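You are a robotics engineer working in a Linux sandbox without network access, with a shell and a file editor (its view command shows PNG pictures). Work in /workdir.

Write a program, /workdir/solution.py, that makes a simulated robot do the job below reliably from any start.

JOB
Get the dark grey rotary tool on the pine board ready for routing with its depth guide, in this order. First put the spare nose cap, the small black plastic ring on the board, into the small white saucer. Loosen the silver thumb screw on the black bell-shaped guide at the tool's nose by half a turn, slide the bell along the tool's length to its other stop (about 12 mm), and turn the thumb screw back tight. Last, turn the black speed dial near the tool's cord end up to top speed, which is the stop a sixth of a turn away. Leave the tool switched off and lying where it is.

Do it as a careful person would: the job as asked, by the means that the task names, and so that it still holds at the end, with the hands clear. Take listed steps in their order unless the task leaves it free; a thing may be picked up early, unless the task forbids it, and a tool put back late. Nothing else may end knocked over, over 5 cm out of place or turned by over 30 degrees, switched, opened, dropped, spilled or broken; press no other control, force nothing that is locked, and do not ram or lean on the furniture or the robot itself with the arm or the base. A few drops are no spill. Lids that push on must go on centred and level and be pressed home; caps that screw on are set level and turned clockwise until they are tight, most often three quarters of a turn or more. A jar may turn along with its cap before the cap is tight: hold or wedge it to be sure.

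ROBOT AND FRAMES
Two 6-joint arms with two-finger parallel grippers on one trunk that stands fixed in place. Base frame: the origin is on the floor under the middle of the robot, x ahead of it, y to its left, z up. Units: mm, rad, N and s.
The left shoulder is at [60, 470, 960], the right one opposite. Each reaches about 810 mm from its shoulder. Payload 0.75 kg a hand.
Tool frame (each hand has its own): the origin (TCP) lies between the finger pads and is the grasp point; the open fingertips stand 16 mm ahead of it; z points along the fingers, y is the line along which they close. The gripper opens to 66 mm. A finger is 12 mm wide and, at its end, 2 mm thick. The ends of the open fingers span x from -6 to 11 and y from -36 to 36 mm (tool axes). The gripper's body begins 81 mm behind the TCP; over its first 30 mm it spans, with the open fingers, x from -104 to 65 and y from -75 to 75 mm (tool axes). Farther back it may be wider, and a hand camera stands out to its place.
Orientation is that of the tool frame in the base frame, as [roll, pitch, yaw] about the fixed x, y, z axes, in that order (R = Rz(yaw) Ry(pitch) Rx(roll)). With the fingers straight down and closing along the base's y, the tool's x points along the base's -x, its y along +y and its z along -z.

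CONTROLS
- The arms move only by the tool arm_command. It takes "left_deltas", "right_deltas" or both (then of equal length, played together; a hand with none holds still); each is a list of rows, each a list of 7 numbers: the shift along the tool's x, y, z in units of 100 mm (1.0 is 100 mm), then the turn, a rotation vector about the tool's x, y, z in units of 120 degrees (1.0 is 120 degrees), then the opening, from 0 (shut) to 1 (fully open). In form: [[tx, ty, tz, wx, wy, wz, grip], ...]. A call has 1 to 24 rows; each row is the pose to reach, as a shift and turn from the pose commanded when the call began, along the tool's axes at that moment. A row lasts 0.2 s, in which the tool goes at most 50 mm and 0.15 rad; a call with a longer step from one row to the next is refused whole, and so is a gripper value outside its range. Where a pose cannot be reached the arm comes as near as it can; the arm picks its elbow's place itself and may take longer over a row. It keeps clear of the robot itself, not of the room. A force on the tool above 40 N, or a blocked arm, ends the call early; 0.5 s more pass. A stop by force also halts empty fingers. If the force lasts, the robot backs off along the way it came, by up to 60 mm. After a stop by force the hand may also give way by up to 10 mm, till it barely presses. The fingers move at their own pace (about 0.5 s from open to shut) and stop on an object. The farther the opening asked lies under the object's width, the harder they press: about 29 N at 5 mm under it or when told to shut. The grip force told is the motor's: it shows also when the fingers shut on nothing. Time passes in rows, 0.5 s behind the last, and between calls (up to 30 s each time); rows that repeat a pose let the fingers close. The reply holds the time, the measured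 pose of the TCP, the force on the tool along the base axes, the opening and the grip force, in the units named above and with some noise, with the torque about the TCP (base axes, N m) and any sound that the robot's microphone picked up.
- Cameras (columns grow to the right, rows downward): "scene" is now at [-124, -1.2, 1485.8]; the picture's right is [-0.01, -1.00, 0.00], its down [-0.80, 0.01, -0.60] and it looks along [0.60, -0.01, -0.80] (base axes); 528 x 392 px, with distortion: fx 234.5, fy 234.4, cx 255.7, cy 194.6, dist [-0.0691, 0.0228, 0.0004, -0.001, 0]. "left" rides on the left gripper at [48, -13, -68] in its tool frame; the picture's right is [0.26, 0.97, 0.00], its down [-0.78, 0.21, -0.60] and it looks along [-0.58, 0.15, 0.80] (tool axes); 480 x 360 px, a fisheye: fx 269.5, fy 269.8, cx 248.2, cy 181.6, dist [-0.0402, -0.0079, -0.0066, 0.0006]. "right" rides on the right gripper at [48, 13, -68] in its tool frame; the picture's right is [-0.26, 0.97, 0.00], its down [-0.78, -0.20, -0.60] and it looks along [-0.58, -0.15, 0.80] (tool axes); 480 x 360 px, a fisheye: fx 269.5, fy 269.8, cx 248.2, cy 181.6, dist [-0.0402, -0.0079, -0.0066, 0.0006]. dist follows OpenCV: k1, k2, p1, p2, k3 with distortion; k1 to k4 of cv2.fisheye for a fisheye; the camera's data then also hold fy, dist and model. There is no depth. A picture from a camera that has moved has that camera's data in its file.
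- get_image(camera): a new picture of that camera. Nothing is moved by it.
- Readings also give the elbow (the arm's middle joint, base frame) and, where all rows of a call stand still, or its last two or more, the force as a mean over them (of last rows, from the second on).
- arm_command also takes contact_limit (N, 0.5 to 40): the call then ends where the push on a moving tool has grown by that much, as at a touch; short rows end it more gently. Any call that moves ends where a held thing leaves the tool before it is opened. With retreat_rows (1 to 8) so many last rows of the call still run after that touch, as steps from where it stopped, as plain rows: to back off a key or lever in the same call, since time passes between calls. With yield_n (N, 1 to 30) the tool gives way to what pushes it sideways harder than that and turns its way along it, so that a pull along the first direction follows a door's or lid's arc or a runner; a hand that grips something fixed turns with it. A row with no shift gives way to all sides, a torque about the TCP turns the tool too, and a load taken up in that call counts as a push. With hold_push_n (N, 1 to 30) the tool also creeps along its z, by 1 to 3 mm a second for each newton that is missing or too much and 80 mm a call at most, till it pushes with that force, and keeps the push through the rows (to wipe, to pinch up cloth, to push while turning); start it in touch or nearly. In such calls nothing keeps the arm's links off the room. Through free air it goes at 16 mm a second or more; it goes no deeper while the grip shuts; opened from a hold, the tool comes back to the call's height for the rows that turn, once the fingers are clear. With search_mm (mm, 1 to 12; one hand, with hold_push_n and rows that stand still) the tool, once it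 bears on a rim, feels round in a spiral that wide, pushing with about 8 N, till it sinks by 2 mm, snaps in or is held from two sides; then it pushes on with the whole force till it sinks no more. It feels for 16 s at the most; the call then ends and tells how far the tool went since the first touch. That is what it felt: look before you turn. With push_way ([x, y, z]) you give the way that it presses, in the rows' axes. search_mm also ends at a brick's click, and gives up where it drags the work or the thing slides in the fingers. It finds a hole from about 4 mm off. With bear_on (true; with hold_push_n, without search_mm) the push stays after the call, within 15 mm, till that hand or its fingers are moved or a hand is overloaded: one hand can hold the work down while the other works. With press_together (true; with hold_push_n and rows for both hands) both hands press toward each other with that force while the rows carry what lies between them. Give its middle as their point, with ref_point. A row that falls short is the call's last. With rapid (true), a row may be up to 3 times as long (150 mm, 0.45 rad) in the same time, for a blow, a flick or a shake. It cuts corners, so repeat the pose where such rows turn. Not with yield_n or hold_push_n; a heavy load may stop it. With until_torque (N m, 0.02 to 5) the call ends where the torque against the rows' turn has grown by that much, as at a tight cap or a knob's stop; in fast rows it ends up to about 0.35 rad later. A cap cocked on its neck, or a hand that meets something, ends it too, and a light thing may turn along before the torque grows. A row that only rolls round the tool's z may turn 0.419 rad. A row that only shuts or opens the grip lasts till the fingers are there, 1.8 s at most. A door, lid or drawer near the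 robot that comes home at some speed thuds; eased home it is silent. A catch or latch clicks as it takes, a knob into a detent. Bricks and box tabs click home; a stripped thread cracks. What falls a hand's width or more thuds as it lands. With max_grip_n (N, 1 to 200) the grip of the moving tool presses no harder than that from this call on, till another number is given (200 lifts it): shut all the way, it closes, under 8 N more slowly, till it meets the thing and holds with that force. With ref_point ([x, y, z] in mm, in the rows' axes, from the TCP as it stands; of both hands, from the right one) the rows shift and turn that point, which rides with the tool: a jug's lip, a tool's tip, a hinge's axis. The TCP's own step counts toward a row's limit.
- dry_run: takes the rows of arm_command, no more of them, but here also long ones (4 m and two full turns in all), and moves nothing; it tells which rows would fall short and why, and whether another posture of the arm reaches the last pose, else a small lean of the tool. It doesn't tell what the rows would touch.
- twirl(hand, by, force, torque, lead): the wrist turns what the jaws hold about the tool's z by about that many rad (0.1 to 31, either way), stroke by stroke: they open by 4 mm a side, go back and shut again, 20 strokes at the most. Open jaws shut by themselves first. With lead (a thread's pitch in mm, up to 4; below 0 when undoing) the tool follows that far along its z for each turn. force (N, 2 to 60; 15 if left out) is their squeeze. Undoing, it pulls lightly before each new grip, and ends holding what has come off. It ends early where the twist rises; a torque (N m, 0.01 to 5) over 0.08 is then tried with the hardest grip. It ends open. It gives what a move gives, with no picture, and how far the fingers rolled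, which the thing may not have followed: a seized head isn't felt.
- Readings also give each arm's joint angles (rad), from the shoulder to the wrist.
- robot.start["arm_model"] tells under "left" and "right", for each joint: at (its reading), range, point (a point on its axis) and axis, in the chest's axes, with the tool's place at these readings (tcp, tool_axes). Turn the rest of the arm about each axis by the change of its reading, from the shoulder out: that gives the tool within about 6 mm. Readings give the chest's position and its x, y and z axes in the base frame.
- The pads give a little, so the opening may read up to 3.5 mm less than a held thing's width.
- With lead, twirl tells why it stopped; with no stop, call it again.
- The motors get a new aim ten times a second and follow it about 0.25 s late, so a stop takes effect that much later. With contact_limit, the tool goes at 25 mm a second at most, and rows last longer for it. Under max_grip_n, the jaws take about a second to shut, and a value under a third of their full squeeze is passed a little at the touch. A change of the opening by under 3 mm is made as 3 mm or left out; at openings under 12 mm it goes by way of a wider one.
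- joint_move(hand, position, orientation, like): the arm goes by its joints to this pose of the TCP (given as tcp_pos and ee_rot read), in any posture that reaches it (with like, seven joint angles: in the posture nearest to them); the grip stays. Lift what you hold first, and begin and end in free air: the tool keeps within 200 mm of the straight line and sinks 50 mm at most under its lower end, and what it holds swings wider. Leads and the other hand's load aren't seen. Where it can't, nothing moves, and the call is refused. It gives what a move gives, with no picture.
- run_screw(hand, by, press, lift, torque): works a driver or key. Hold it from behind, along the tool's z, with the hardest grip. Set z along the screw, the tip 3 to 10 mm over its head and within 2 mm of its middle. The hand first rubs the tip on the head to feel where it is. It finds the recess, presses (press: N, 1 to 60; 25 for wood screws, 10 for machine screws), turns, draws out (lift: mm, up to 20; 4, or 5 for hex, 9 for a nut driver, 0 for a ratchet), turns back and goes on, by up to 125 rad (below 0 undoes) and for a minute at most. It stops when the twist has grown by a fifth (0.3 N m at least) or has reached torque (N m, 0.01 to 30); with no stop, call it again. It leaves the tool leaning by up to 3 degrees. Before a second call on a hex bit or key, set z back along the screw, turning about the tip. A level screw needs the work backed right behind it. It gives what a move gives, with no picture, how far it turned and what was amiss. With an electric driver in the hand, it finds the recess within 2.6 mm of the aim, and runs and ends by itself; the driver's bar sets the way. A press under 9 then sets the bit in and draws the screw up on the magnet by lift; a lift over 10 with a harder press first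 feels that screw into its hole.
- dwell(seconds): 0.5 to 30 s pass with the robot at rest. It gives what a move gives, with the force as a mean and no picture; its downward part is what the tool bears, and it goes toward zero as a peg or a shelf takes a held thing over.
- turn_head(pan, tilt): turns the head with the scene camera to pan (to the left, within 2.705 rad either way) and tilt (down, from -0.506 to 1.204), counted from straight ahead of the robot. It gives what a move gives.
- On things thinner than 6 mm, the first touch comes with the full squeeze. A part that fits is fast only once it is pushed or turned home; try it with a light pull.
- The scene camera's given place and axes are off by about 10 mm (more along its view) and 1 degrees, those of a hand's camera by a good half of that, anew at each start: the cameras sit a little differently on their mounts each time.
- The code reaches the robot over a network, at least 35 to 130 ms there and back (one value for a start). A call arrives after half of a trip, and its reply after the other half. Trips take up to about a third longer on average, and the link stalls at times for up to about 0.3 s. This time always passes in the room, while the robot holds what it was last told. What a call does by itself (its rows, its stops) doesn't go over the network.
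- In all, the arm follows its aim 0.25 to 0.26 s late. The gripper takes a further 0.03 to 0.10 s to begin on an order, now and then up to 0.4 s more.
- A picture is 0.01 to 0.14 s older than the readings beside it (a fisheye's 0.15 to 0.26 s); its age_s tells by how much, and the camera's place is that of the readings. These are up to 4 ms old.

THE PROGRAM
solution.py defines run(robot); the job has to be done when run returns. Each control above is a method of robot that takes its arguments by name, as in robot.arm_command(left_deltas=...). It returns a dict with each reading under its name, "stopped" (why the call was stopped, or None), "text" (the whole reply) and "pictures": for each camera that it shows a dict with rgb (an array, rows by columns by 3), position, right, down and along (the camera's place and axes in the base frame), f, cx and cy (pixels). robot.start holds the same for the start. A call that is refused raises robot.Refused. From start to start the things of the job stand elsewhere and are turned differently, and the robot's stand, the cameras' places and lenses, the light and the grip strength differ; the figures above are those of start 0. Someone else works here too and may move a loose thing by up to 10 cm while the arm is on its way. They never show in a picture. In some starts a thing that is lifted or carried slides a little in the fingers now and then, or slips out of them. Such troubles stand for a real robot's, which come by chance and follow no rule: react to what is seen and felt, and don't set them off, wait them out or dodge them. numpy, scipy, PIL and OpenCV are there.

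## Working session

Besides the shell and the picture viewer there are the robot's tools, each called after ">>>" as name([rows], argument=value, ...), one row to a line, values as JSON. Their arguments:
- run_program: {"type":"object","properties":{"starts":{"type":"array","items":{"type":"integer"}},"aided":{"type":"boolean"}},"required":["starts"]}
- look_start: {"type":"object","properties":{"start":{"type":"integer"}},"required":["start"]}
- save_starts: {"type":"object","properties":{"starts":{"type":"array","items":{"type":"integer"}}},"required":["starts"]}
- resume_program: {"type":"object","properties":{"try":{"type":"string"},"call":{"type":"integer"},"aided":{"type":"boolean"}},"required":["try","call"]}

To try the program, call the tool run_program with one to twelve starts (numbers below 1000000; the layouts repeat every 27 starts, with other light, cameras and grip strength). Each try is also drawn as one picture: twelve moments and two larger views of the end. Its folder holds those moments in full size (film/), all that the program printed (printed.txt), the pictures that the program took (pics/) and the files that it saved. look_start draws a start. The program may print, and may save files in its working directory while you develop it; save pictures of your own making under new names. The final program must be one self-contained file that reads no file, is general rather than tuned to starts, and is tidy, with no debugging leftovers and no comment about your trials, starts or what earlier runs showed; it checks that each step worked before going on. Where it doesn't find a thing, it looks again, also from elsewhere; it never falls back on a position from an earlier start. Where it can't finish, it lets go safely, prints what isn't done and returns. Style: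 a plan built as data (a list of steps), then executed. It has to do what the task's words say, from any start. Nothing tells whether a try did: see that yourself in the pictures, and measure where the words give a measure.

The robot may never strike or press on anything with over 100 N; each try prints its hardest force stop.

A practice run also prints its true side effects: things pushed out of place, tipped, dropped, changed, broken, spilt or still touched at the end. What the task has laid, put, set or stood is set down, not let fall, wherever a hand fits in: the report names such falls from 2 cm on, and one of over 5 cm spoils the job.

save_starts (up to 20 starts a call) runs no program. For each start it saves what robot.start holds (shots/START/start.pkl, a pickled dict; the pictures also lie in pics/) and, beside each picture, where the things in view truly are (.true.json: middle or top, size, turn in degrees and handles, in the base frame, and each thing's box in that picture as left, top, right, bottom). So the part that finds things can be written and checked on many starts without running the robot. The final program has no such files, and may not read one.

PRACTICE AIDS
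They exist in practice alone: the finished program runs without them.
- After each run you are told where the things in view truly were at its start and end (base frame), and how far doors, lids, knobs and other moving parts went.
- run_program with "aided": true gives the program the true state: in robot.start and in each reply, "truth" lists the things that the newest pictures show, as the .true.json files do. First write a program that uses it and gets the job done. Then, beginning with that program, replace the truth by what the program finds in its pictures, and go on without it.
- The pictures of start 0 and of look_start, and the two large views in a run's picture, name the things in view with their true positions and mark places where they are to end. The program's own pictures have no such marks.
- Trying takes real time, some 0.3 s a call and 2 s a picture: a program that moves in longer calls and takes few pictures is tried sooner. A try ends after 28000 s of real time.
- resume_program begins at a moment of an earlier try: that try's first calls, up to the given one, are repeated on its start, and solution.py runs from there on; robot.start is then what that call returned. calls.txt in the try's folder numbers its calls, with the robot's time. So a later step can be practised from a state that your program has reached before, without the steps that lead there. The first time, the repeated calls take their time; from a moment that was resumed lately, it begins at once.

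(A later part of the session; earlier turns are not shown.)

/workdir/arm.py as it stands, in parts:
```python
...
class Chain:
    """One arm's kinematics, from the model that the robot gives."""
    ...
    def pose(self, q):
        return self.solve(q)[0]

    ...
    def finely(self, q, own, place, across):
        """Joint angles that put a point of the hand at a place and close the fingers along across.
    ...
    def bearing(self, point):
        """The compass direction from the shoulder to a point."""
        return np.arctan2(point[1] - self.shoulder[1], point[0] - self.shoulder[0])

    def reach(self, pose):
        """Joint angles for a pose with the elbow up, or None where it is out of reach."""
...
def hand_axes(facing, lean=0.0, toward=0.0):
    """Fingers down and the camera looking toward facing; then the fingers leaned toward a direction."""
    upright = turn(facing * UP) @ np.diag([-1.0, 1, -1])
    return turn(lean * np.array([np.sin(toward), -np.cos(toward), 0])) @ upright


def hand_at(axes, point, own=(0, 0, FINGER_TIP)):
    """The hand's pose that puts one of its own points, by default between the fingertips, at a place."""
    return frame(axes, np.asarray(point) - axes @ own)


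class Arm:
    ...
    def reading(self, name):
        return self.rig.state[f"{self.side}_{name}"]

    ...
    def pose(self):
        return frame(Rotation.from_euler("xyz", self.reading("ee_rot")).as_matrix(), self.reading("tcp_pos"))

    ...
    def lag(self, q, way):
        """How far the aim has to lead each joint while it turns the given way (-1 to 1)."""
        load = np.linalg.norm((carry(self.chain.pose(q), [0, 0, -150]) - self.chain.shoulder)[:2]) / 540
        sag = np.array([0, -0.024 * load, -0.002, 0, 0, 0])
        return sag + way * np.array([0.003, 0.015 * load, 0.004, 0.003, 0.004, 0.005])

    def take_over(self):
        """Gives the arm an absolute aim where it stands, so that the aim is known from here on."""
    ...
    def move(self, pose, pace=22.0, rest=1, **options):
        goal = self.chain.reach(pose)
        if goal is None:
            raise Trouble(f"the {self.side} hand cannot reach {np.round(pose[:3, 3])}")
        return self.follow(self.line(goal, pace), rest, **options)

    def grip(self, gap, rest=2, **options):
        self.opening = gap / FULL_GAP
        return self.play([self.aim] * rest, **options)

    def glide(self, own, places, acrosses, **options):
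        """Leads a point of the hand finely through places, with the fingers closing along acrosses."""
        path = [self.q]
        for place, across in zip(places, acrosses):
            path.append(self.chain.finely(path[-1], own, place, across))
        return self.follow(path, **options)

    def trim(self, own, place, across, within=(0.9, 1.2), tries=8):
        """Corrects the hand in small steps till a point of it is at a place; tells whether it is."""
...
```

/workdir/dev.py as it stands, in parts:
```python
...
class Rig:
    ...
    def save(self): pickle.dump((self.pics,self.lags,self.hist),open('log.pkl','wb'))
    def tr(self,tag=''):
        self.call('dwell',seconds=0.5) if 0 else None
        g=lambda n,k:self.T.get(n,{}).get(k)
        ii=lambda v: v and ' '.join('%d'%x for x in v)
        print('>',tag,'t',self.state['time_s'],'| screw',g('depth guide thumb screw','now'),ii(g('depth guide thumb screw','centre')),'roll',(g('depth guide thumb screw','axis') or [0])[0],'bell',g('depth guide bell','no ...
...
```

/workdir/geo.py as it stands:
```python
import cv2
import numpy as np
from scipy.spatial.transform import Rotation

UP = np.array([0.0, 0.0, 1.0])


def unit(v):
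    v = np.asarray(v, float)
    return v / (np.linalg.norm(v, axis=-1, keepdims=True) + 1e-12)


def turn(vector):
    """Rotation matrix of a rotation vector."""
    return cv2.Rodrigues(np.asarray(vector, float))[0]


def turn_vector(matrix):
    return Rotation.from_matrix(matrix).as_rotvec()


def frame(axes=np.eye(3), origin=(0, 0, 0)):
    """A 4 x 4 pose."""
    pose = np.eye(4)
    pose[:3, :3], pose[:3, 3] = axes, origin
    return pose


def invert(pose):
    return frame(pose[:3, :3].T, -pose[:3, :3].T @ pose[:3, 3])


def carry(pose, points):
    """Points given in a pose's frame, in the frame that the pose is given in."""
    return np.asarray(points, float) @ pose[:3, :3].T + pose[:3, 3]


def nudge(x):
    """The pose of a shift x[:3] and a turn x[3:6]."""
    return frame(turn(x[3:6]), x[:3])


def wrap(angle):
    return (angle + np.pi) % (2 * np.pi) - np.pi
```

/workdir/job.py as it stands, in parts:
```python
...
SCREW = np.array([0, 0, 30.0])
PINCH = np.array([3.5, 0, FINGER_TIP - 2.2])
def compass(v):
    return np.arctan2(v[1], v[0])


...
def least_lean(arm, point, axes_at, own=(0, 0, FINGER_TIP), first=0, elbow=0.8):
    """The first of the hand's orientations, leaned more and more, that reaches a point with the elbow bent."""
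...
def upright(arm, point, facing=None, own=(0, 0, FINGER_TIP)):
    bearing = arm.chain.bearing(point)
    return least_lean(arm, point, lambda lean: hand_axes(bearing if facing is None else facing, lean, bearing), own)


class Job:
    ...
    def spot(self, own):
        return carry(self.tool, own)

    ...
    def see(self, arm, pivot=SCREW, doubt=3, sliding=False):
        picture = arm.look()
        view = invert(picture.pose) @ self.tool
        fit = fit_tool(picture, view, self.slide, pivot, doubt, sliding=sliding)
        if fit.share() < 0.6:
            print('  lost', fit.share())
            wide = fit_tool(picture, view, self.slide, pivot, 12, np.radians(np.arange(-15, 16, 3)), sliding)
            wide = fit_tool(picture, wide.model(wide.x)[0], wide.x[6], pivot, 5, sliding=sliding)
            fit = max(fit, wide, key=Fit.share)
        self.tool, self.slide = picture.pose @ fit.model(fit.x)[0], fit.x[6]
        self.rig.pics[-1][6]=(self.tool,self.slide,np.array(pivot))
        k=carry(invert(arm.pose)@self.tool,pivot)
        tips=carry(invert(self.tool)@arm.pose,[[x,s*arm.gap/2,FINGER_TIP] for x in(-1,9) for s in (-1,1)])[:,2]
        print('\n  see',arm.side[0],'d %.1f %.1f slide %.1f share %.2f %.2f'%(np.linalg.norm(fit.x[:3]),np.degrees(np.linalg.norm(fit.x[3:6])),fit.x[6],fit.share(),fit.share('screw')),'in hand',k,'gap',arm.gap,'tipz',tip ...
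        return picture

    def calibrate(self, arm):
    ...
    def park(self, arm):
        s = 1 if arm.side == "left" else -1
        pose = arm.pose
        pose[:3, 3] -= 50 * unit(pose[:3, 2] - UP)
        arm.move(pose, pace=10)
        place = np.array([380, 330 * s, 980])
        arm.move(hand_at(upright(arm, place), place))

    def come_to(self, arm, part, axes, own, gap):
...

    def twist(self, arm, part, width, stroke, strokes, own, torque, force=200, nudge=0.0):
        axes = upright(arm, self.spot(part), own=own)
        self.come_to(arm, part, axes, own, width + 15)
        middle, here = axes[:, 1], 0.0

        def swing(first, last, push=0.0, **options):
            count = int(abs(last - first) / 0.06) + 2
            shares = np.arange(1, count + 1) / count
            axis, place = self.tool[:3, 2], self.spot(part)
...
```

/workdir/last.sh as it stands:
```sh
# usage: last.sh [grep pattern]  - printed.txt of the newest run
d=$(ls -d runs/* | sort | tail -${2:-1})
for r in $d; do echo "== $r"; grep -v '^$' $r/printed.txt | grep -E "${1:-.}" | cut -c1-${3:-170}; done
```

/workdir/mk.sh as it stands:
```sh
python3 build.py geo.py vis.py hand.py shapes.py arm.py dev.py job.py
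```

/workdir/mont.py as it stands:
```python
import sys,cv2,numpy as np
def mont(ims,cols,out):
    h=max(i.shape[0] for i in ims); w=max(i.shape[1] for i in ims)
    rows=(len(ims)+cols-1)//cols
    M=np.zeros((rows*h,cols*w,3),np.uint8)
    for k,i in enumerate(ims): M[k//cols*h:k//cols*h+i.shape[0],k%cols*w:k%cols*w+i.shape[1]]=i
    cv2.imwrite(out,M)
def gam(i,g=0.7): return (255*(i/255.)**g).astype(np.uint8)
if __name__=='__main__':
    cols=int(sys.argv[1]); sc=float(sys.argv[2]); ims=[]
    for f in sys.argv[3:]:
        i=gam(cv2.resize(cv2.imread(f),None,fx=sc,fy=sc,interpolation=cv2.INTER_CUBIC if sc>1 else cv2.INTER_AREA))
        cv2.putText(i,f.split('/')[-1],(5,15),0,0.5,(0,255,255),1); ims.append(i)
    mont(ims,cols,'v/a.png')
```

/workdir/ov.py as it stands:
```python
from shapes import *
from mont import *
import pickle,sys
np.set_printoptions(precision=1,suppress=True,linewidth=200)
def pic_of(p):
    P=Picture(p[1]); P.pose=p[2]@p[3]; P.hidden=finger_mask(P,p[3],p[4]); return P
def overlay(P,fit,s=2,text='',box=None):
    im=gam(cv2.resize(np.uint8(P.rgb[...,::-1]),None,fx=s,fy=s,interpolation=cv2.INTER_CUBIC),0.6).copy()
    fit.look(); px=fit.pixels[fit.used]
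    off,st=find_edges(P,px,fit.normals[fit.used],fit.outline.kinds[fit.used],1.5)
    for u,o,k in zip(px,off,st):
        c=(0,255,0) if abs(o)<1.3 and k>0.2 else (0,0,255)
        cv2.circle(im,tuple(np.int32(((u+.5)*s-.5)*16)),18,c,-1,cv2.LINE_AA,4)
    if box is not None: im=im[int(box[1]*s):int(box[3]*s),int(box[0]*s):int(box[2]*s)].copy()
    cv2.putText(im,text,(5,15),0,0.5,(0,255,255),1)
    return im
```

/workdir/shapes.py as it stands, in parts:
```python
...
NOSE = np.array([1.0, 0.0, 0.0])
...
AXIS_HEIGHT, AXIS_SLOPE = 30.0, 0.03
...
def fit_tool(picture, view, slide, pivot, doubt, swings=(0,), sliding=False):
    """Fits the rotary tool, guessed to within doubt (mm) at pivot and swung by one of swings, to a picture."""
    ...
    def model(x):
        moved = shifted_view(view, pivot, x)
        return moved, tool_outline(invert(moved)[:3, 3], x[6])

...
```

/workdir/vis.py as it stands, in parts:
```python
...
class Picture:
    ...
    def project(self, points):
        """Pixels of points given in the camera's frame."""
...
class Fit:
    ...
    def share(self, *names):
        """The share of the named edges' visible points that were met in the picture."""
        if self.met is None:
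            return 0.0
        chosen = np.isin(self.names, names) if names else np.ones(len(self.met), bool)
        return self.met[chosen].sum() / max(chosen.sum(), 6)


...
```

View /workdir/v/a.png

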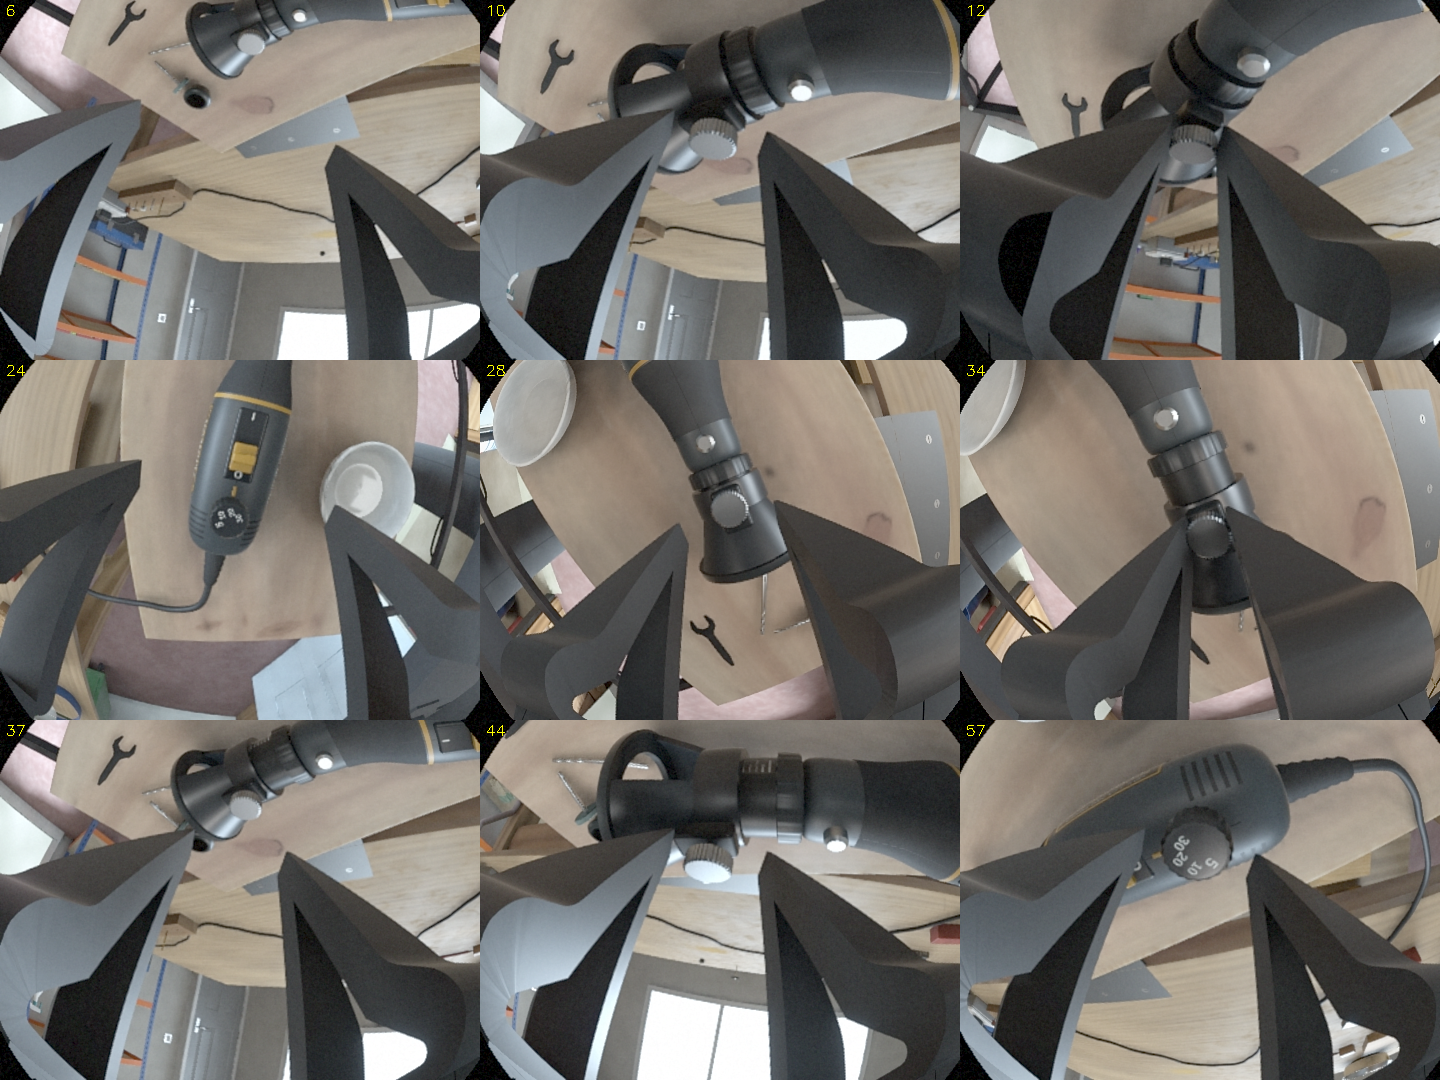

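```bash
cd /workdir && cat > o2.py <<'E'
from ov import *
run=sys.argv[1]
pics,lags,hist=pickle.load(open(f'runs/{run}/log.pkl','rb'))
def truetool(T):
    c=np.array(T['rotary tool']['centre']); a=np.radians(T['rotary tool']['yaw']+90); sl=T['depth guide bell']['now']
    R=turn(a*UP)@turn([0,-AXIS_SLOPE,0]); return frame(R,c+R@[110+sl,0,0]),sl
ims=[]
for i in map(int,sys.argv[2:]):
    p=pics[i]; P=pic_of(p); tool,sl=truetool(p[5])
    piv=np.array([0,0,30.]) if i<54 and not 24<=i<=26 else np.array([-146-sl,0,30])
    f=fit_tool(P,invert(P.pose)@tool,sl,piv,12,np.radians(np.arange(-15,16,3)))
    f=fit_tool(P,f.model(f.x)[0],sl,piv,5)
    f=fit_tool(P,f.model(f.x)[0],sl,piv,3)
    g=fit_tool(P,f.model(f.x)[0],sl,piv,3,sliding=True)
    print(i,sl,'share %.2f -> %.2f slide %.1f'%(f.share(),g.share(),g.x[6]),{n:round(f.share(n),2) for n in set(f.names)})
    c=P.project(carry(f.model(f.x)[0],piv+[-20 if piv[0]==0 else 10,0,-15])); x0=int(np.clip(c[0]-130,0,220)); y0=int(np.clip(c[1]-100,0,160))
    ims.append(overlay(P,f,3,str(i),(x0,y0,x0+260,y0+200)))
mont(ims,2,'v/a.png')
E
python3 o2.py 016_start2 10 28 34 44
```

```text
Traceback (most recent call last):
  File "/workdir/o2.py", line 9, in <module>
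    p=pics[i]; P=pic_of(p); tool,sl=truetool(p[5])
                                             ~^^^
IndexError: tuple index out of range
```

View /workdir/v/a.png

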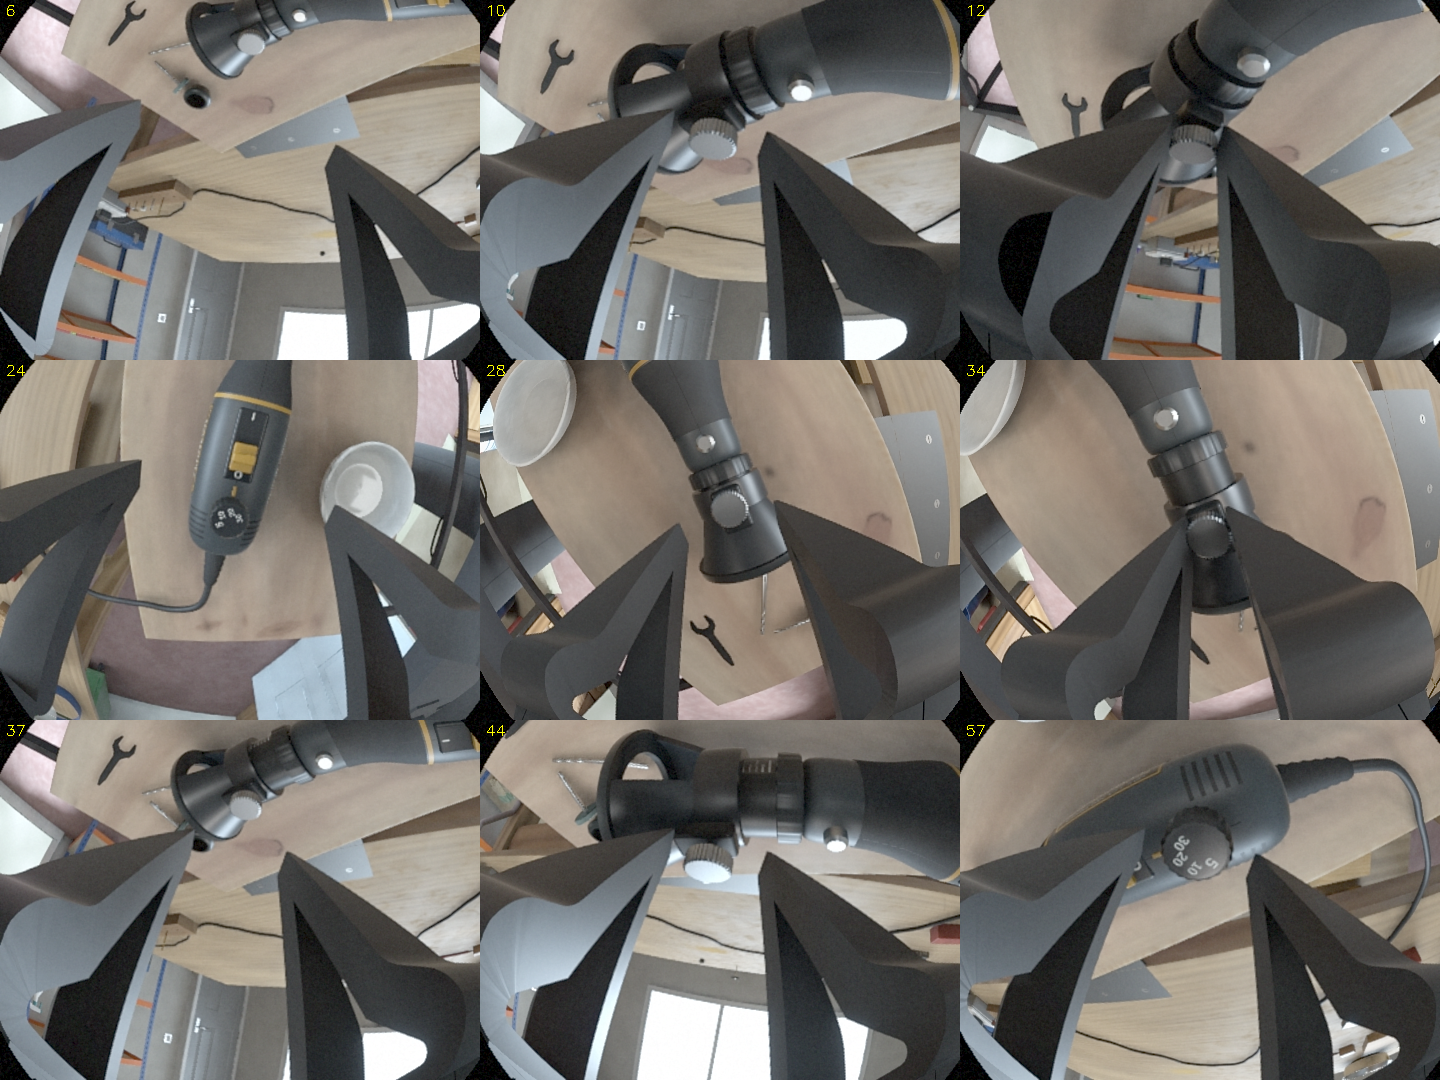

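```bash
cd /workdir && cat > k1.py <<'E'
from job import *
import job,builtins
class R: pass
st=pickle.load(open('shots/0/start.pkl','rb'))
C={s:Chain(st,s) for s in('left','right')}
np.set_printoptions(precision=2)
print(C['left'].limits.T)
class A:
    def __init__(s,c): s.chain=c; s.side=''
L,Rr=A(C['left']),A(C['right'])
for xy in [(510,27),(460,77),(510,-23),(460,27),(510,77),(560,27)]:
    S=np.array([*xy,835.]); print(xy)
    b=Rr.chain.bearing(S)
    for el in (0.8,):
        ax=least_lean(Rr,S,lambda l:hand_axes(b,l,b),PINCH,first=25,elbow=el)
        q0=Rr.chain.reach(hand_at(ax,S,PINCH))
        for a in(-.45,0,.45):
            q=q0
            for s in np.linspace(0,a,8): q=Rr.chain.finely(q,PINCH,S,turn(UP*s)@ax[:,1])
            p=Rr.chain.pose(q); print('   R',a,q,'lean %.0f'%np.degrees(np.arccos(-p[2,2])))
    D=S+[0,158,0]
    ax=least_lean(L,D,lambda l:hand_axes(np.pi/2,l,-np.pi/2),PINCH,first=25)
    q0=L.chain.reach(hand_at(ax,D,PINCH))
    for a in(-.4,0,.4):
        q=q0
        for s in np.linspace(0,a,8): q=L.chain.finely(q,PINCH,D,turn(UP*s)@ax[:,1])
        p=L.chain.pose(q); print('   L',a,q,'lean %.0f'%np.degrees(np.arccos(-p[2,2])))
E
python3 k1.py; sh last.sh 'turned|gripped|pull' | cut -c1-150
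```

```text
[[-2.99 -1.76  0.36 -2.99 -1.77 -2.99]
 [ 2.99  1.16  3.05  2.99  2.14  2.99]]
(510, 27)
   lean  28.0
   R -0.45 [ 0.92  0.96  0.84 -0.37  0.87  0.7 ] lean 33
   R 0 [ 0.84  0.96  0.82  0.    0.88 -0.  ] lean 28
   R 0.45 [ 0.75  0.96  0.84  0.37  0.87 -0.71] lean 33
   lean  25.0
   L -0.4 [ 0.63  0.63  1.21 -0.34  1.08  2.07] lean 22
   L 0 [0.4  0.63 1.43 0.5  0.96 1.71] lean 25
   L 0.4 [0.51 0.63 1.37 0.14 1.   2.42] lean 11
(460, 77)
   lean  30.0
   R -0.45 [ 1.03  0.96  0.85 -0.41  0.83  0.74] lean 35
   R 0 [ 0.94  0.96  0.81  0.    0.84 -0.  ] lean 30
   R 0.45 [ 0.85  0.96  0.85  0.41  0.83 -0.75] lean 35
   lean  25.0
   L -0.4 [0.47 0.45 1.61 0.15 0.94 1.54] lean 11
   L 0 [0.34 0.45 1.76 0.55 0.86 1.56] lean 25
   L 0.4 [0.2  0.45 2.16 1.76 0.78 0.64] lean 57
(510, -23)
   lean  25.0
   R -0.45 [ 0.86  0.83  1.07 -0.34  0.82  0.71] lean 29
   R 0 [ 0.78  0.83  1.05  0.    0.83 -0.  ] lean 25
   R 0.45 [ 0.7   0.83  1.07  0.34  0.82 -0.71] lean 29
   lean  25.0
   L -0.4 [0.63 0.7  1.15 0.08 1.12 1.72] lean 11
   L 0 [0.49 0.7  1.31 0.47 0.98 1.83] lean 25
   L 0.4 [0.59 0.7  1.25 0.15 1.01 2.49] lean 13
(460, 27)
   lean  25.0
   R -0.45 [ 0.97  0.84  1.04 -0.34  0.84  0.7 ] lean 29
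   R 0 [ 0.89  0.84  1.02  0.    0.85 -0.  ] lean 25
   R 0.45 [ 0.81  0.84  1.04  0.34  0.84 -0.7 ] lean 29
   lean  25.0
   L -0.4 [0.19 0.5  1.76 0.74 0.95 1.07] lean 33
   L 0 [0.45 0.5  1.67 0.53 0.85 1.68] lean 25
   L 0.4 [0.57 0.5  1.6  0.14 0.89 2.46] lean 11
(510, 77)
   lean  39.0
   R -0.45 [ 1.    1.    0.89 -0.76  0.63  1.06] lean 49
   R 0 [ 0.88  1.    0.8   0.    0.66 -0.  ] lean 39
   R 0.45 [ 0.76  1.    0.89  0.77  0.63 -1.06] lean 49
   lean  25.0
   L -0.4 [-0.06  0.58  1.43  1.5   1.    0.38] lean 74
   L 0 [0.3  0.58 1.53 0.51 0.96 1.59] lean 25
   L 0.4 [0.44 0.58 1.46 0.11 1.   2.35] lean 8
(560, 27)
   lean  38.0
   R -0.45 [ 0.9   1.    0.88 -0.71  0.65  1.  ] lean 47
   R 0 [ 0.78  1.    0.8   0.    0.68 -0.  ] lean 38
   R 0.45 [ 0.66  1.    0.88  0.71  0.65 -1.01] lean 47
   lean  25.0
   L -0.4 [ 2.4   0.78  3.18 -2.99 -0.38  0.66] lean 69
   L 0 [0.37 0.78 1.14 0.46 1.1  1.75] lean 25
   L 0.4 [0.47 0.78 1.08 0.14 1.13 2.39] lean 11
== runs/016_start2
> gripped 28 t 47.9 | screw 0.1 509 -23 838 roll 0.02 bell 0.0 dial 120.0 tool 510 86 805 179.0
> turned 52.2 M 0.05 gap 13.2 t 52.7 | screw 51.9 510 -23 839 roll -0.03 bell 0.0 dial 120.0 tool 510 86 806 -180.0
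> gripped 28 t 62.4 | screw 52.4 510 -23 838 roll 0.01 bell 0.0 dial 120.0 tool 510 86 806 -180.0
> turned 51.7 M 0.11 gap 13.5 t 68.0 | screw 99.6 510 -22 838 roll -0.03 bell 0.0 dial 120.0 tool 509 87 806 -179.0
> gripped 28 t 75.2 | screw 99.4 511 -22 838 roll -0.01 bell 0.1 dial 120.0 tool 510 87 806 -179.0
> turned 51.2 M 0.12 gap 13.2 t 82.5 | screw 157.8 510 -21 838 roll -0.03 bell -0.0 dial 120.0 tool 509 88 806 -179.0
> gripped 28 t 93.2 | screw 159.5 512 -21 838 roll 0.02 bell 0.0 dial 120.0 tool 510 88 806 -179.0
> turned 51.8 M -0.01 gap 13.5 t 98.8 | screw 180.0 513 -18 838 roll -0.02 bell 0.1 dial 120.0 tool 507 90 806 -176.0
> gripped t 140.0 | screw 180.0 512 -18 838 roll -0.02 bell 0.1 dial 120.0 tool 506 91 805 -176.0
> pull t 142.2 | screw 180.0 509 -22 838 roll -0.04 bell 2.8 dial 120.0 tool 505 90 805 -177.0
> pull t 145.1 | screw 180.0 510 -26 838 roll -0.04 bell 7.4 dial 120.0 tool 505 90 805 -177.0
> pull t 147.9 | screw 180.0 510 -32 838 roll -0.03 bell 12.0 dial 120.0 tool 504 88 805 -177.0
> gripped 28 t 183.4 | screw 180.0 514 -31 838 roll 0.0 bell 10.8 dial 120.0 tool 506 88 806 -176.0
> turned -51.8 M -0.06 gap 13.2 t 189.8 | screw 137.8 513 -32 841 roll -0.01 bell 11.2 dial 120.0 tool 507 87 807 -177.0
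> gripped 28 t 207.4 | screw 138.3 516 -32 838 roll 0.0 bell 10.3 dial 120.0 tool 508 86 806 -176.0
> turned -51.8 M -0.09 gap 13.5 t 212.2 | screw 85.7 517 -35 844 roll 0.0 bell 12.0 dial 120.0 tool 509 84 808 -176.0
> gripped 28 t 229.6 | screw 85.8 517 -35 838 roll 0.0 bell 10.8 dial 120.0 tool 509 85 806 -176.0
> turned -51.7 M -0.13 gap 13.2 t 236.0 | screw 33.4 517 -36 843 roll -0.01 bell 10.8 dial 120.0 tool 510 82 807 -177.0
> gripped 28 t 251.1 | screw 36.5 518 -37 838 roll -0.02 bell 10.8 dial 120.0 tool 511 83 806 -176.0
> turned -50.8 M -0.05 gap 13.2 t 256.7 | screw -0.0 518 -40 843 roll 0.0 bell 10.8 dial 120.0 tool 513 78 807 -178.0
> gripped 28 t 285.6 | screw 0.0 518 -42 838 roll -0.01 bell 10.8 dial 119.6 tool 513 77 806 -177.0
> turned 40.0 M -0.13 gap 20.8 t 290.9 | screw 0.0 523 -40 838 roll 0.01 bell 10.8 dial 156.0 tool 512 79 805 -175.0
> gripped 28 t 301.6 | screw 0.0 522 -40 838 roll 0.0 bell 10.8 dial 156.0 tool 512 79 805 -175.0
> turned 39.7 M -0.15 gap 20.8 t 307.6 | screw 0.0 563 -31 838 roll -0.01 bell 10.8 dial 180.0 tool 522 81 805 -160.0
```

```bash
cd /workdir && python3 - <<'E'
s=open('arm.py').read()
s=s.replace("""        sag = np.array([0, -0.024 * load, -0.002, 0, 0, 0])
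        return sag + way * np.array([0.003, 0.015 * load, 0.004, 0.003, 0.004, 0.005])""","""        sag = np.array([0, -0.023 * load, -0.006, 0, 0.003, 0])
        return sag + way * np.array([0.003, 0.015 * load, 0.004, 0.005, 0.004, 0.005])""")
open('arm.py','w').write(s)
s=open('job.py').read()
a=s.index("    def twist(self");
s=s[:a]+'''    def hold_tool(self):
        arm, body, own = self.left, np.array([-125, 0, 0.0]), np.array([3, 0, 5.0])
        nose = compass(self.tool[:3, 0])
        axes = least_lean(arm, self.spot(body), lambda lean: hand_axes(nose + np.pi, lean, nose), own, first=25)
        arm.opening = 1.0
        for height, pace, doubt in ((95, 22, 10), (50, 10, 5), (0, 5, 4)):
            arm.move(hand_at(axes, self.spot(body) + height * UP, own), pace, rest=2)
            self.see(arm, body, doubt)
        arm.trim(own, self.spot(body), axes[:, 1], (1.2, 3))
        self.rig.tr('before hold')
        arm.grip(0, rest=3, max_grip_n=25)
        self.see(arm, body)
        self.rig.tr('held gap %.1f'%arm.gap)
        self.kept = self.tool

    def let_go_of_tool(self):
        arm = self.left
        arm.grip(66); self.rig.tr('let go')
        self.tool = self.kept @ frame(origin=self.slide * NOSE)
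        pose = arm.pose; pose[2, 3] += 70
        arm.move(pose, pace=8, rest=2)
        self.see(arm, self.dial, 5)


class Knob:
    """A knob on the tool, worked by one hand that swings about the knob's axis."""

    def __init__(self, job, arm, part, width, first):
        self.job, self.arm, self.part, self.width = job, arm, part, width
        bearing = arm.chain.bearing(self.place)
        axes = least_lean(arm, self.place, lambda lean: hand_axes(bearing, lean, bearing), PINCH, first, 0.75)
        self.own = PINCH + [3 * np.linalg.norm(axes[:2, 2]), 0, 0]
        self.middle = axes[:, 1]
        job.come_to(arm, part, axes, self.own, width + 15)

    @property
    def place(self):
        return self.job.spot(self.part)

    def across(self, angle):
        axis = self.job.tool[:3, 2]
        return turn(axis * angle) @ unit(self.middle - axis * (self.middle @ axis))

    @property
    def angle(self):
        closing, middle = self.arm.pose[:3, 1], self.across(0)
        return np.arctan2(np.cross(middle, closing) @ self.job.tool[:3, 2], middle @ closing)

    def swing(self, angle, first, last, **options):
        count = int(max(abs(angle - self.angle) / 0.06, np.linalg.norm(last - first))) + 2
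        acrosses = [self.across(a) for a in np.linspace(self.angle, angle, count + 1)[1:]]
        return self.arm.glide(self.own, np.linspace(first, last, count + 1)[1:], acrosses, **options)

    def go_to(self, angle):
        if abs(angle - self.angle) > 0.1:
            self.swing(angle, self.place, self.place)
        self.job.see(self.arm, self.part)
        return self.place

    def take(self, angle, force):
        self.go_to(angle)
        self.arm.trim(self.own, self.place, self.across(angle))
        self.arm.grip(0, rest=3, max_grip_n=force)
        self.job.see(self.arm, self.part); self.job.rig.tr('gripped %.0f'%self.arm.reading('grasp_force'))

    def release(self):
        self.arm.grip(self.width + 15)

    def stroke(self, angle, force, pull=0.0, **options):
        end = self.go_to(angle / 2)
        self.take(-angle / 2, force)
        start, ahead, before = carry(self.arm.pose, self.own), pull * self.job.tool[:3, 0], self.angle
        if pull:
            self.swing(self.angle, start, start + ahead)
            self.job.rig.tr('pulled')
        stopped = self.swing(angle / 2, start + ahead, end + ahead, **options)
        self.job.rig.tr('turned %.1f M %s gap %.1f'%(np.degrees(self.angle - before), self.arm.reading('moment')[2],self.arm.gap))
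        self.job.see(self.arm, self.part)
        self.release()

    def leave(self):
        pose = self.arm.pose; pose[:3, 3] += 50 * unit(UP - pose[:3, 2])
        self.arm.move(pose, pace=8, rest=2)


def run(robot):
    rig = Rig(robot)
    try:
        job = Job(rig)
        L, R = rig.left, rig.right
        L.take_over(); R.take_over()
        place = np.array([380, 330, 1000]); L.move(hand_at(upright(L, place), place))
        job.calibrate(R); job.park(R)
        job.calibrate(L); job.see(L, doubt=10)
        job.hold_tool()
        S = job.spot(SCREW) + [-30, -80, 100]; R.move(hand_at(upright(R, S), S), rest=2); job.see(R, doubt=12)
        screw = Knob(job, R, SCREW, 14.8, 25)
        for k in range(5):
            screw.stroke(0.85, 20, until_torque=0.1)
        screw.take(-0.42, 25)
        start, way = carry(R.pose, screw.own), job.tool[:3, 0]
        for k in range(3):
            screw.swing(-0.42, start + 6 * k * way, start + 6 * (k + 1) * way)
            job.see(R, sliding=True); rig.tr('pull')
        screw.release(); job.see(R, sliding=True); rig.tr('let go')
        job.slide = 12.0
        for k in range(5):
            screw.stroke(-0.85, 20, 4.0 * (k < 3), until_torque=0.1)
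        screw.leave(); job.see(R, doubt=5, sliding=True); job.slide = 12.0
        job.park(R)
        job.let_go_of_tool()
        dial = Knob(job, L, job.dial, 21, 0)
        dial.stroke(0.6, 10); dial.stroke(0.6, 10); dial.go_to(0)
        dial.leave(); job.see(L, job.dial, 5)
        job.park(L); rig.tr('end')
    finally:
        rig.save()
'''
s=s.replace("""print('\\n  see',arm.side[0],'d %.1f %.1f slide %.1f share %.2f %.2f'%(np.linalg.norm(fit.x[:3]),np.degrees(np.linalg.norm(fit.x[3:6])),fit.x[6],fit.share(),fit.share('screw')),'in hand',k,'gap',arm.gap,'tipz',tips)""","""print('\\n  see',len(self.rig.pics)-1,arm.side[0],'d %.1f %.1f sl %.1f sh %.2f %.2f'%(np.linalg.norm(fit.x[:3]),np.degrees(np.linalg.norm(fit.x[3:6])),fit.x[6],fit.share(),fit.share('screw')),'in',k,'gap',arm.gap,'tip %.1f'%tips.min())""")
open('job.py','w').write(s)
E
sh mk.sh
```

```text
(no output)
```

>>> run_program(starts=[0,7], aided=true)

```text
start 0: the program ran to its end; ended at 355 s after 214 calls; force stops 0; side effects: none; picture: runs/017_start0/film.png
truly, at the start (base frame, mm): nose cap middle [565.0, -76.0, 786.0], turned 90.0 degrees; oil saucer middle [411.0, 71.0, 794.0], turned -180.0 degrees; depth guide bell middle [510.0, 10.0, 812.0], slid to -0.0 (shut 0.0, open 12.0); rotary tool speed dial middle [510.0, 173.0, 835.0], turned to 120.0 degrees (shut 0.0, open 180.0); collet wrench middle [460.0, -87.0, 780.0], turned 99.0 degrees; spiral cutting bit middle [509.0, -58.0, 780.0], turned 163.0 degrees; depth guide middle [510.0, 29.0, 808.0], turned -180.0 degrees; disc grinding stone middle [528.0, -84.0, 785.0], turned -74.0 degrees; rotary tool power switch middle [510.0, 139.0, 834.0], slid to 0.0 (shut 0.0, open 13.0); rotary tool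 middle [510.0, 136.0, 805.0], turned -180.0 degrees; pine board middle [487.0, 83.0, 769.0], turned 104.0 degrees
truly, at the end (base frame, mm): nose cap middle [565.0, -77.0, 786.0], turned 90.0 degrees; oil saucer middle [411.0, 71.0, 794.0], turned -180.0 degrees; depth guide bell middle [561.0, 4.0, 812.0], slid to 12.0 (shut 0.0, open 12.0); rotary tool speed dial middle [508.0, 170.0, 835.0], turned to 158.4 degrees (shut 0.0, open 180.0); rotary tool power switch middle [519.0, 137.0, 834.0], slid to 0.0 (shut 0.0, open 13.0); rotary tool middle [520.0, 135.0, 805.0], turned -162.0 degrees; collet wrench middle [460.0, -87.0, 780.0], turned 99.0 degrees; pine board middle [487.0, 82.0, 769.0], turned 104.0 degrees; depth guide middle [552.0, 33.0, 808.0], turned -162.0 degrees; polishing compound block middle [740.0, 300.0, 771.0], turned 96.0 degrees; bit holder middle [750.0, -380.0, 771.0], turned 90.0 degrees; sanding block middle [740.0, 440.0, 775.0], turned 170.0 degrees
truly, parts that move: depth guide bell slides from 0 (shut) to 12 (open) mm: -0 at the start, -0 to 12 on the way, 12 at the end; rotary tool speed dial turns from 0 (shut) to 180 (open) degrees: 120 at the start, 119.9 to 158.4 on the way, 158.4 at the end; rotary tool power switch slides from 0 (shut) to 13 (open) mm: 0 at the start, 0 to 0 on the way, 0 at the end; depth guide thumb screw turns from 0 (shut) to 180 (open) degrees: 0 at the start, 0 to 180 on the way, 0 at the end; shaft lock button slides from 0 (shut) to 3 (open) mm: -0 at the start, -0 to -0 on the way, -0 at the end
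p 24.1
> gripped 16 t 278.2 | screw 40.6 506 18 838 roll -0.01 bell 12.0 dial 120.0 tool 509 138 805 179.0
> turned -48.8 M 0.11 gap 13.7 t 285.2 | screw -0.0 499 14 838 roll -0.01 bell 12.0 dial 120.0 tool 506 135 805 177.0
  lost 0.25728155339805825

  see 61 r d 0.1 0.1 sl 12.0 sh 0.58 0.80 in [ 4.6 -0.3 13.5] gap 13.7 tip 26.0

  see 62 r d 3.2 1.3 sl 12.1 sh 0.67 0.89 in [ 6.   2.7 57.6] gap 29.6 tip 66.6
   lean right 0.0
> let go t 297.5 | screw 0.0 502 15 838 roll -0.01 bell 12.0 dial 120.0 tool 507 135 805 178.0

  see 63 l d 4.1 2.7 sl 12.0 sh 0.80 0.00 in [-26.5  -2.2  26.1] gap 65.9 tip 49.9
   lean left 0.0

  see 64 l d 4.2 1.3 sl 12.0 sh 0.89 0.00 in [ 3.1 -2.1 70.7] gap 35.9 tip 84.4

  see 65 l d 2.0 0.3 sl 12.0 sh 0.78 0.00 in [ 4.2  1.  38.5] gap 35.9 tip 52.1

  see 66 l d 1.0 0.4 sl 12.0 sh 0.71 0.00 in [ 4.8  0.4 25.7] gap 35.9 tip 39.1

  see 67 l d 1.4 0.7 sl 12.0 sh 0.68 0.00 in [ 4.3 -0.1 18.2] gap 35.9 tip 31.8

  see 68 l d 0.7 0.2 sl 12.0 sh 0.70 0.00 in [ 3.6  1.  12.9] gap 35.9 tip 27.3

  see 69 l d 0.4 0.9 sl 12.0 sh 0.73 0.00 in [ 2.9 -1.  16.2] gap 35.9 tip 30.6
 m [-0.4 -1.2 -2.7] m [-0.3  0.1 -2.6] m [-0.1  0.7 -2.4] m [-0.6  0.9 -0.3] m [ 0.4  0.1 -0.3]
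  see 70 l d 0.5 0.2 sl 12.0 sh 0.77 0.00 in [ 2.2 -0.5 13.4] gap 20.7 tip 27.9
> gripped 9 t 326.6 | screw 0.0 502 15 838 roll -0.01 bell 12.0 dial 119.9 tool 506 135 805 178.0
> turned 33.9 M -0.14 gap 20.7 t 329.8 | screw 0.0 558 20 838 roll 0.0 bell 12.0 dial 128.7 tool 520 135 806 -162.0
  lost 0.18333333333333332

  see 71 l d 2.3 1.2 sl 12.0 sh 0.30 0.00 in [ 6.6 11.2 -6.1] gap 20.7 tip 8.5
  lost 0.25

  see 72 l d 0.1 0.1 sl 12.0 sh 0.63 0.00 in [ 2.2 -1.2 14.8] gap 35.5 tip 28.9

  see 73 l d 0.8 2.2 sl 12.0 sh 0.62 0.00 in [ 2.6 -1.7 14.1] gap 35.5 tip 28.7
 m [-0.7 -1.8 -0.5] m [-0.1 -0.8 -0.7]
  see 74 l d 1.3 1.0 sl 12.0 sh 0.66 0.00 in [ 2.9 -0.2 15.3] gap 20.7 tip 29.9
> gripped 8 t 339.7 | screw 0.0 555 20 838 roll -0.01 bell 12.0 dial 128.7 tool 519 135 805 -162.0
> turned 34.1 M -0.16 gap 20.7 t 343.2 | screw 0.0 554 19 838 roll -0.05 bell 12.0 dial 158.3 tool 519 134 805 -162.0

  see 75 l d 3.3 0.3 sl 12.0 sh 0.65 0.00 in [ 4.5 -1.6 12.8] gap 20.7 tip 27.5
  lost 0.5869565217391305

  see 76 l d 2.3 1.2 sl 12.0 sh 0.59 0.00 in [ 2.2  3.6 16.2] gap 35.9 tip 29.9

  see 77 l d 3.3 0.6 sl 12.0 sh 0.86 0.00 in [-0.7 -0.4 58.4] gap 35.9 tip 72.2
   lean left 0.0
> end t 354.8 | screw 0.0 556 20 838 roll -0.01 bell 12.0 dial 158.4 tool 520 135 805 -162.0

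start 7: the program ran to its end; ended at 364 s after 211 calls; force stops 0; side effects: none; picture: runs/017_start7/film.png
truly, at the start (base frame, mm): nose cap middle [565.0, -26.0, 786.0], turned 90.0 degrees; oil saucer middle [444.0, 16.0, 794.0], turned -2.0 degrees; depth guide bell middle [510.0, 61.0, 812.0], slid to -0.0 (shut 0.0, open 12.0); rotary tool speed dial middle [510.0, 223.0, 835.0], turned to 120.0 degrees (shut 0.0, open 180.0); rotary tool power switch middle [510.0, 189.0, 834.0], slid to 0.0 (shut 0.0, open 13.0); collet wrench middle [460.0, -37.0, 780.0], turned 99.0 degrees; rotary tool middle [510.0, 186.0, 805.0], turned -180.0 degrees; spiral cutting bit middle [509.0, -8.0, 780.0], turned 163.0 degrees; disc grinding stone middle [528.0, -34.0, 785.0], turned -74.0 degrees; pine board middle [487.0, 133.0, 769.0], turned 104.0 degrees; depth guide middle [510.0, 79.0, 808.0], turned -180.0 degrees; polishing compound block middle [740.0, 350.0, 771.0], turned 96.0 degrees
truly, at the end (base frame, mm): nose cap middle [565.0, -26.0, 786.0], turned 90.0 degrees; oil saucer middle [430.0, 5.0, 794.0], turned -10.0 degrees; depth guide bell middle [508.0, 45.0, 812.0], slid to 12.0 (shut 0.0, open 12.0); rotary tool speed dial middle [511.0, 219.0, 835.0], turned to 180.0 degrees (shut 0.0, open 180.0); rotary tool power switch middle [510.0, 185.0, 834.0], slid to -0.0 (shut 0.0, open 13.0); rotary tool middle [510.0, 182.0, 805.0], turned 179.0 degrees; pine board middle [487.0, 133.0, 769.0], turned 104.0 degrees; depth guide middle [509.0, 76.0, 808.0], turned 179.0 degrees; collet wrench middle [461.0, -42.0, 780.0], turned 106.0 degrees; disc grinding stone middle [528.0, -34.0, 785.0], turned -74.0 degrees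; spiral cutting bit middle [509.0, -8.0, 781.0], turned 163.0 degrees; polishing compound block middle [740.0, 350.0, 771.0], turned 96.0 degrees; felt polishing bob middle [750.0, -346.0, 785.0], turned 90.0 degrees; wire brush wheel middle [750.0, -378.0, 784.0], turned 90.0 degrees; rotary tool plug middle [735.0, -500.0, 808.0], turned 90.0 degrees; bit holder middle [750.0, -330.0, 771.0], turned 90.0 degrees
truly, parts that move: depth guide bell slides from 0 (shut) to 12 (open) mm: -0 at the start, -0 to 12 on the way, 12 at the end; rotary tool speed dial turns from 0 (shut) to 180 (open) degrees: 120 at the start, 119.9 to 180 on the way, 180 at the end; rotary tool power switch slides from 0 (shut) to 13 (open) mm: 0 at the start, 0 to 0 on the way, -0 at the end; depth guide thumb screw turns from 0 (shut) to 180 (open) degrees: 0 at the start, 0 to 180 on the way, 0 at the end; shaft lock button slides from 0 (shut) to 3 (open) mm: -0 at the start, -0 to -0 on the way, -0 at the end
oll -0.02 bell 12.0 dial 120.0 tool 508 182 805 177.0
> turned -48.6 M 0.2 gap 13.6 t 291.8 | screw -0.0 502 63 840 roll -0.02 bell 12.0 dial 120.0 tool 508 183 806 177.0
  lost 0.47317073170731705

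  see 61 r d 0.0 0.1 sl 12.0 sh 0.61 0.83 in [ 5.  -0.7 13.6] gap 13.6 tip 25.7

  see 62 r d 1.3 1.6 sl 10.3 sh 0.68 0.84 in [15.8  0.7 57.2] gap 29.6 tip 66.0
   lean right 0.0
> let go t 305.9 | screw 0.0 504 62 838 roll 0.0 bell 12.0 dial 120.0 tool 509 183 806 177.0

  see 63 l d 7.9 3.9 sl 12.0 sh 0.88 0.00 in [-22.7  -4.1  33.8] gap 66.0 tip 54.1
   lean left 0.0

  see 64 l d 6.8 2.4 sl 12.0 sh 0.91 0.00 in [ 1.  -5.4 72.1] gap 36.0 tip 85.6

  see 65 l d 2.5 1.6 sl 12.0 sh 0.79 0.00 in [ 6.9  2.6 39.8] gap 36.0 tip 52.9

  see 66 l d 1.8 0.9 sl 12.0 sh 0.75 0.00 in [ 5.8  0.2 24.9] gap 36.0 tip 38.0

  see 67 l d 1.8 1.1 sl 12.0 sh 0.69 0.00 in [ 4.1  2.2 17. ] gap 36.0 tip 30.0
  lost 0.5966386554621849

  see 68 l d 0.1 0.2 sl 12.0 sh 0.68 0.00 in [ 1.9  0.1 13.9] gap 36.0 tip 28.4

  see 69 l d 1.7 0.9 sl 12.0 sh 0.63 0.00 in [ 3.1 -0.9 13. ] gap 36.0 tip 27.5
 m [-0.4 -0.9  0.6] m [ 0.9 -1.2  0.7] m [ 1.  -0.1  0.4] m [ 0.7 -0.   0.1]  lost 0.5797101449275363

  see 70 l d 3.6 1.7 sl 12.0 sh 0.58 0.00 in [ 2.1  1.6 16.8] gap 20.7 tip 31.2
> gripped 8 t 334.3 | screw 0.0 504 62 838 roll 0.01 bell 12.0 dial 119.9 tool 509 183 806 178.0
> turned 34.0 M -0.16 gap 20.7 t 338.1 | screw 0.0 506 62 838 roll 0.03 bell 12.0 dial 152.1 tool 510 183 806 178.0

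  see 71 l d 3.5 1.3 sl 12.0 sh 0.71 0.00 in [ 4.1  0.  13.6] gap 20.7 tip 28.2

  see 72 l d 2.0 0.6 sl 12.0 sh 0.67 0.00 in [ 4.8 -1.1 14. ] gap 35.7 tip 28.6

  see 73 l d 1.1 0.4 sl 12.0 sh 0.66 0.00 in [ 2.2 -0.1 12.3] gap 35.7 tip 26.8
 m [ 0.9 -0.9  1.3] m [1.8 0.6 0.7] m [-0.1 -0.7  0.2]  lost 0.5735294117647058

  see 74 l d 3.4 1.8 sl 12.0 sh 0.63 0.00 in [ 0.6  1.7 17.9] gap 20.7 tip 32.4
> gripped 9 t 347.6 | screw 0.0 506 62 838 roll 0.03 bell 12.0 dial 152.1 tool 510 183 806 178.0
> turned 33.9 M -0.22 gap 20.7 t 351.5 | screw 0.0 510 62 838 roll 0.03 bell 12.0 dial 180.0 tool 511 182 806 179.0
  lost 0.49122807017543857

  see 75 l d 0.8 0.5 sl 12.0 sh 0.51 0.00 in [ 1.6  1.8 16.6] gap 20.7 tip 31.0
  lost 0.5769230769230769

  see 76 l d 6.0 1.2 sl 12.0 sh 0.58 0.00 in [ 9.3 -4.2 12.7] gap 35.7 tip 26.7

  see 77 l d 4.5 2.5 sl 12.0 sh 0.80 0.00 in [ 2.5 -6.7 55.8] gap 35.7 tip 70.3
   lean left 0.0
> end t 364.1 | screw 0.0 508 61 838 roll 0.0 bell 12.0 dial 180.0 tool 510 182 805 179.0
```

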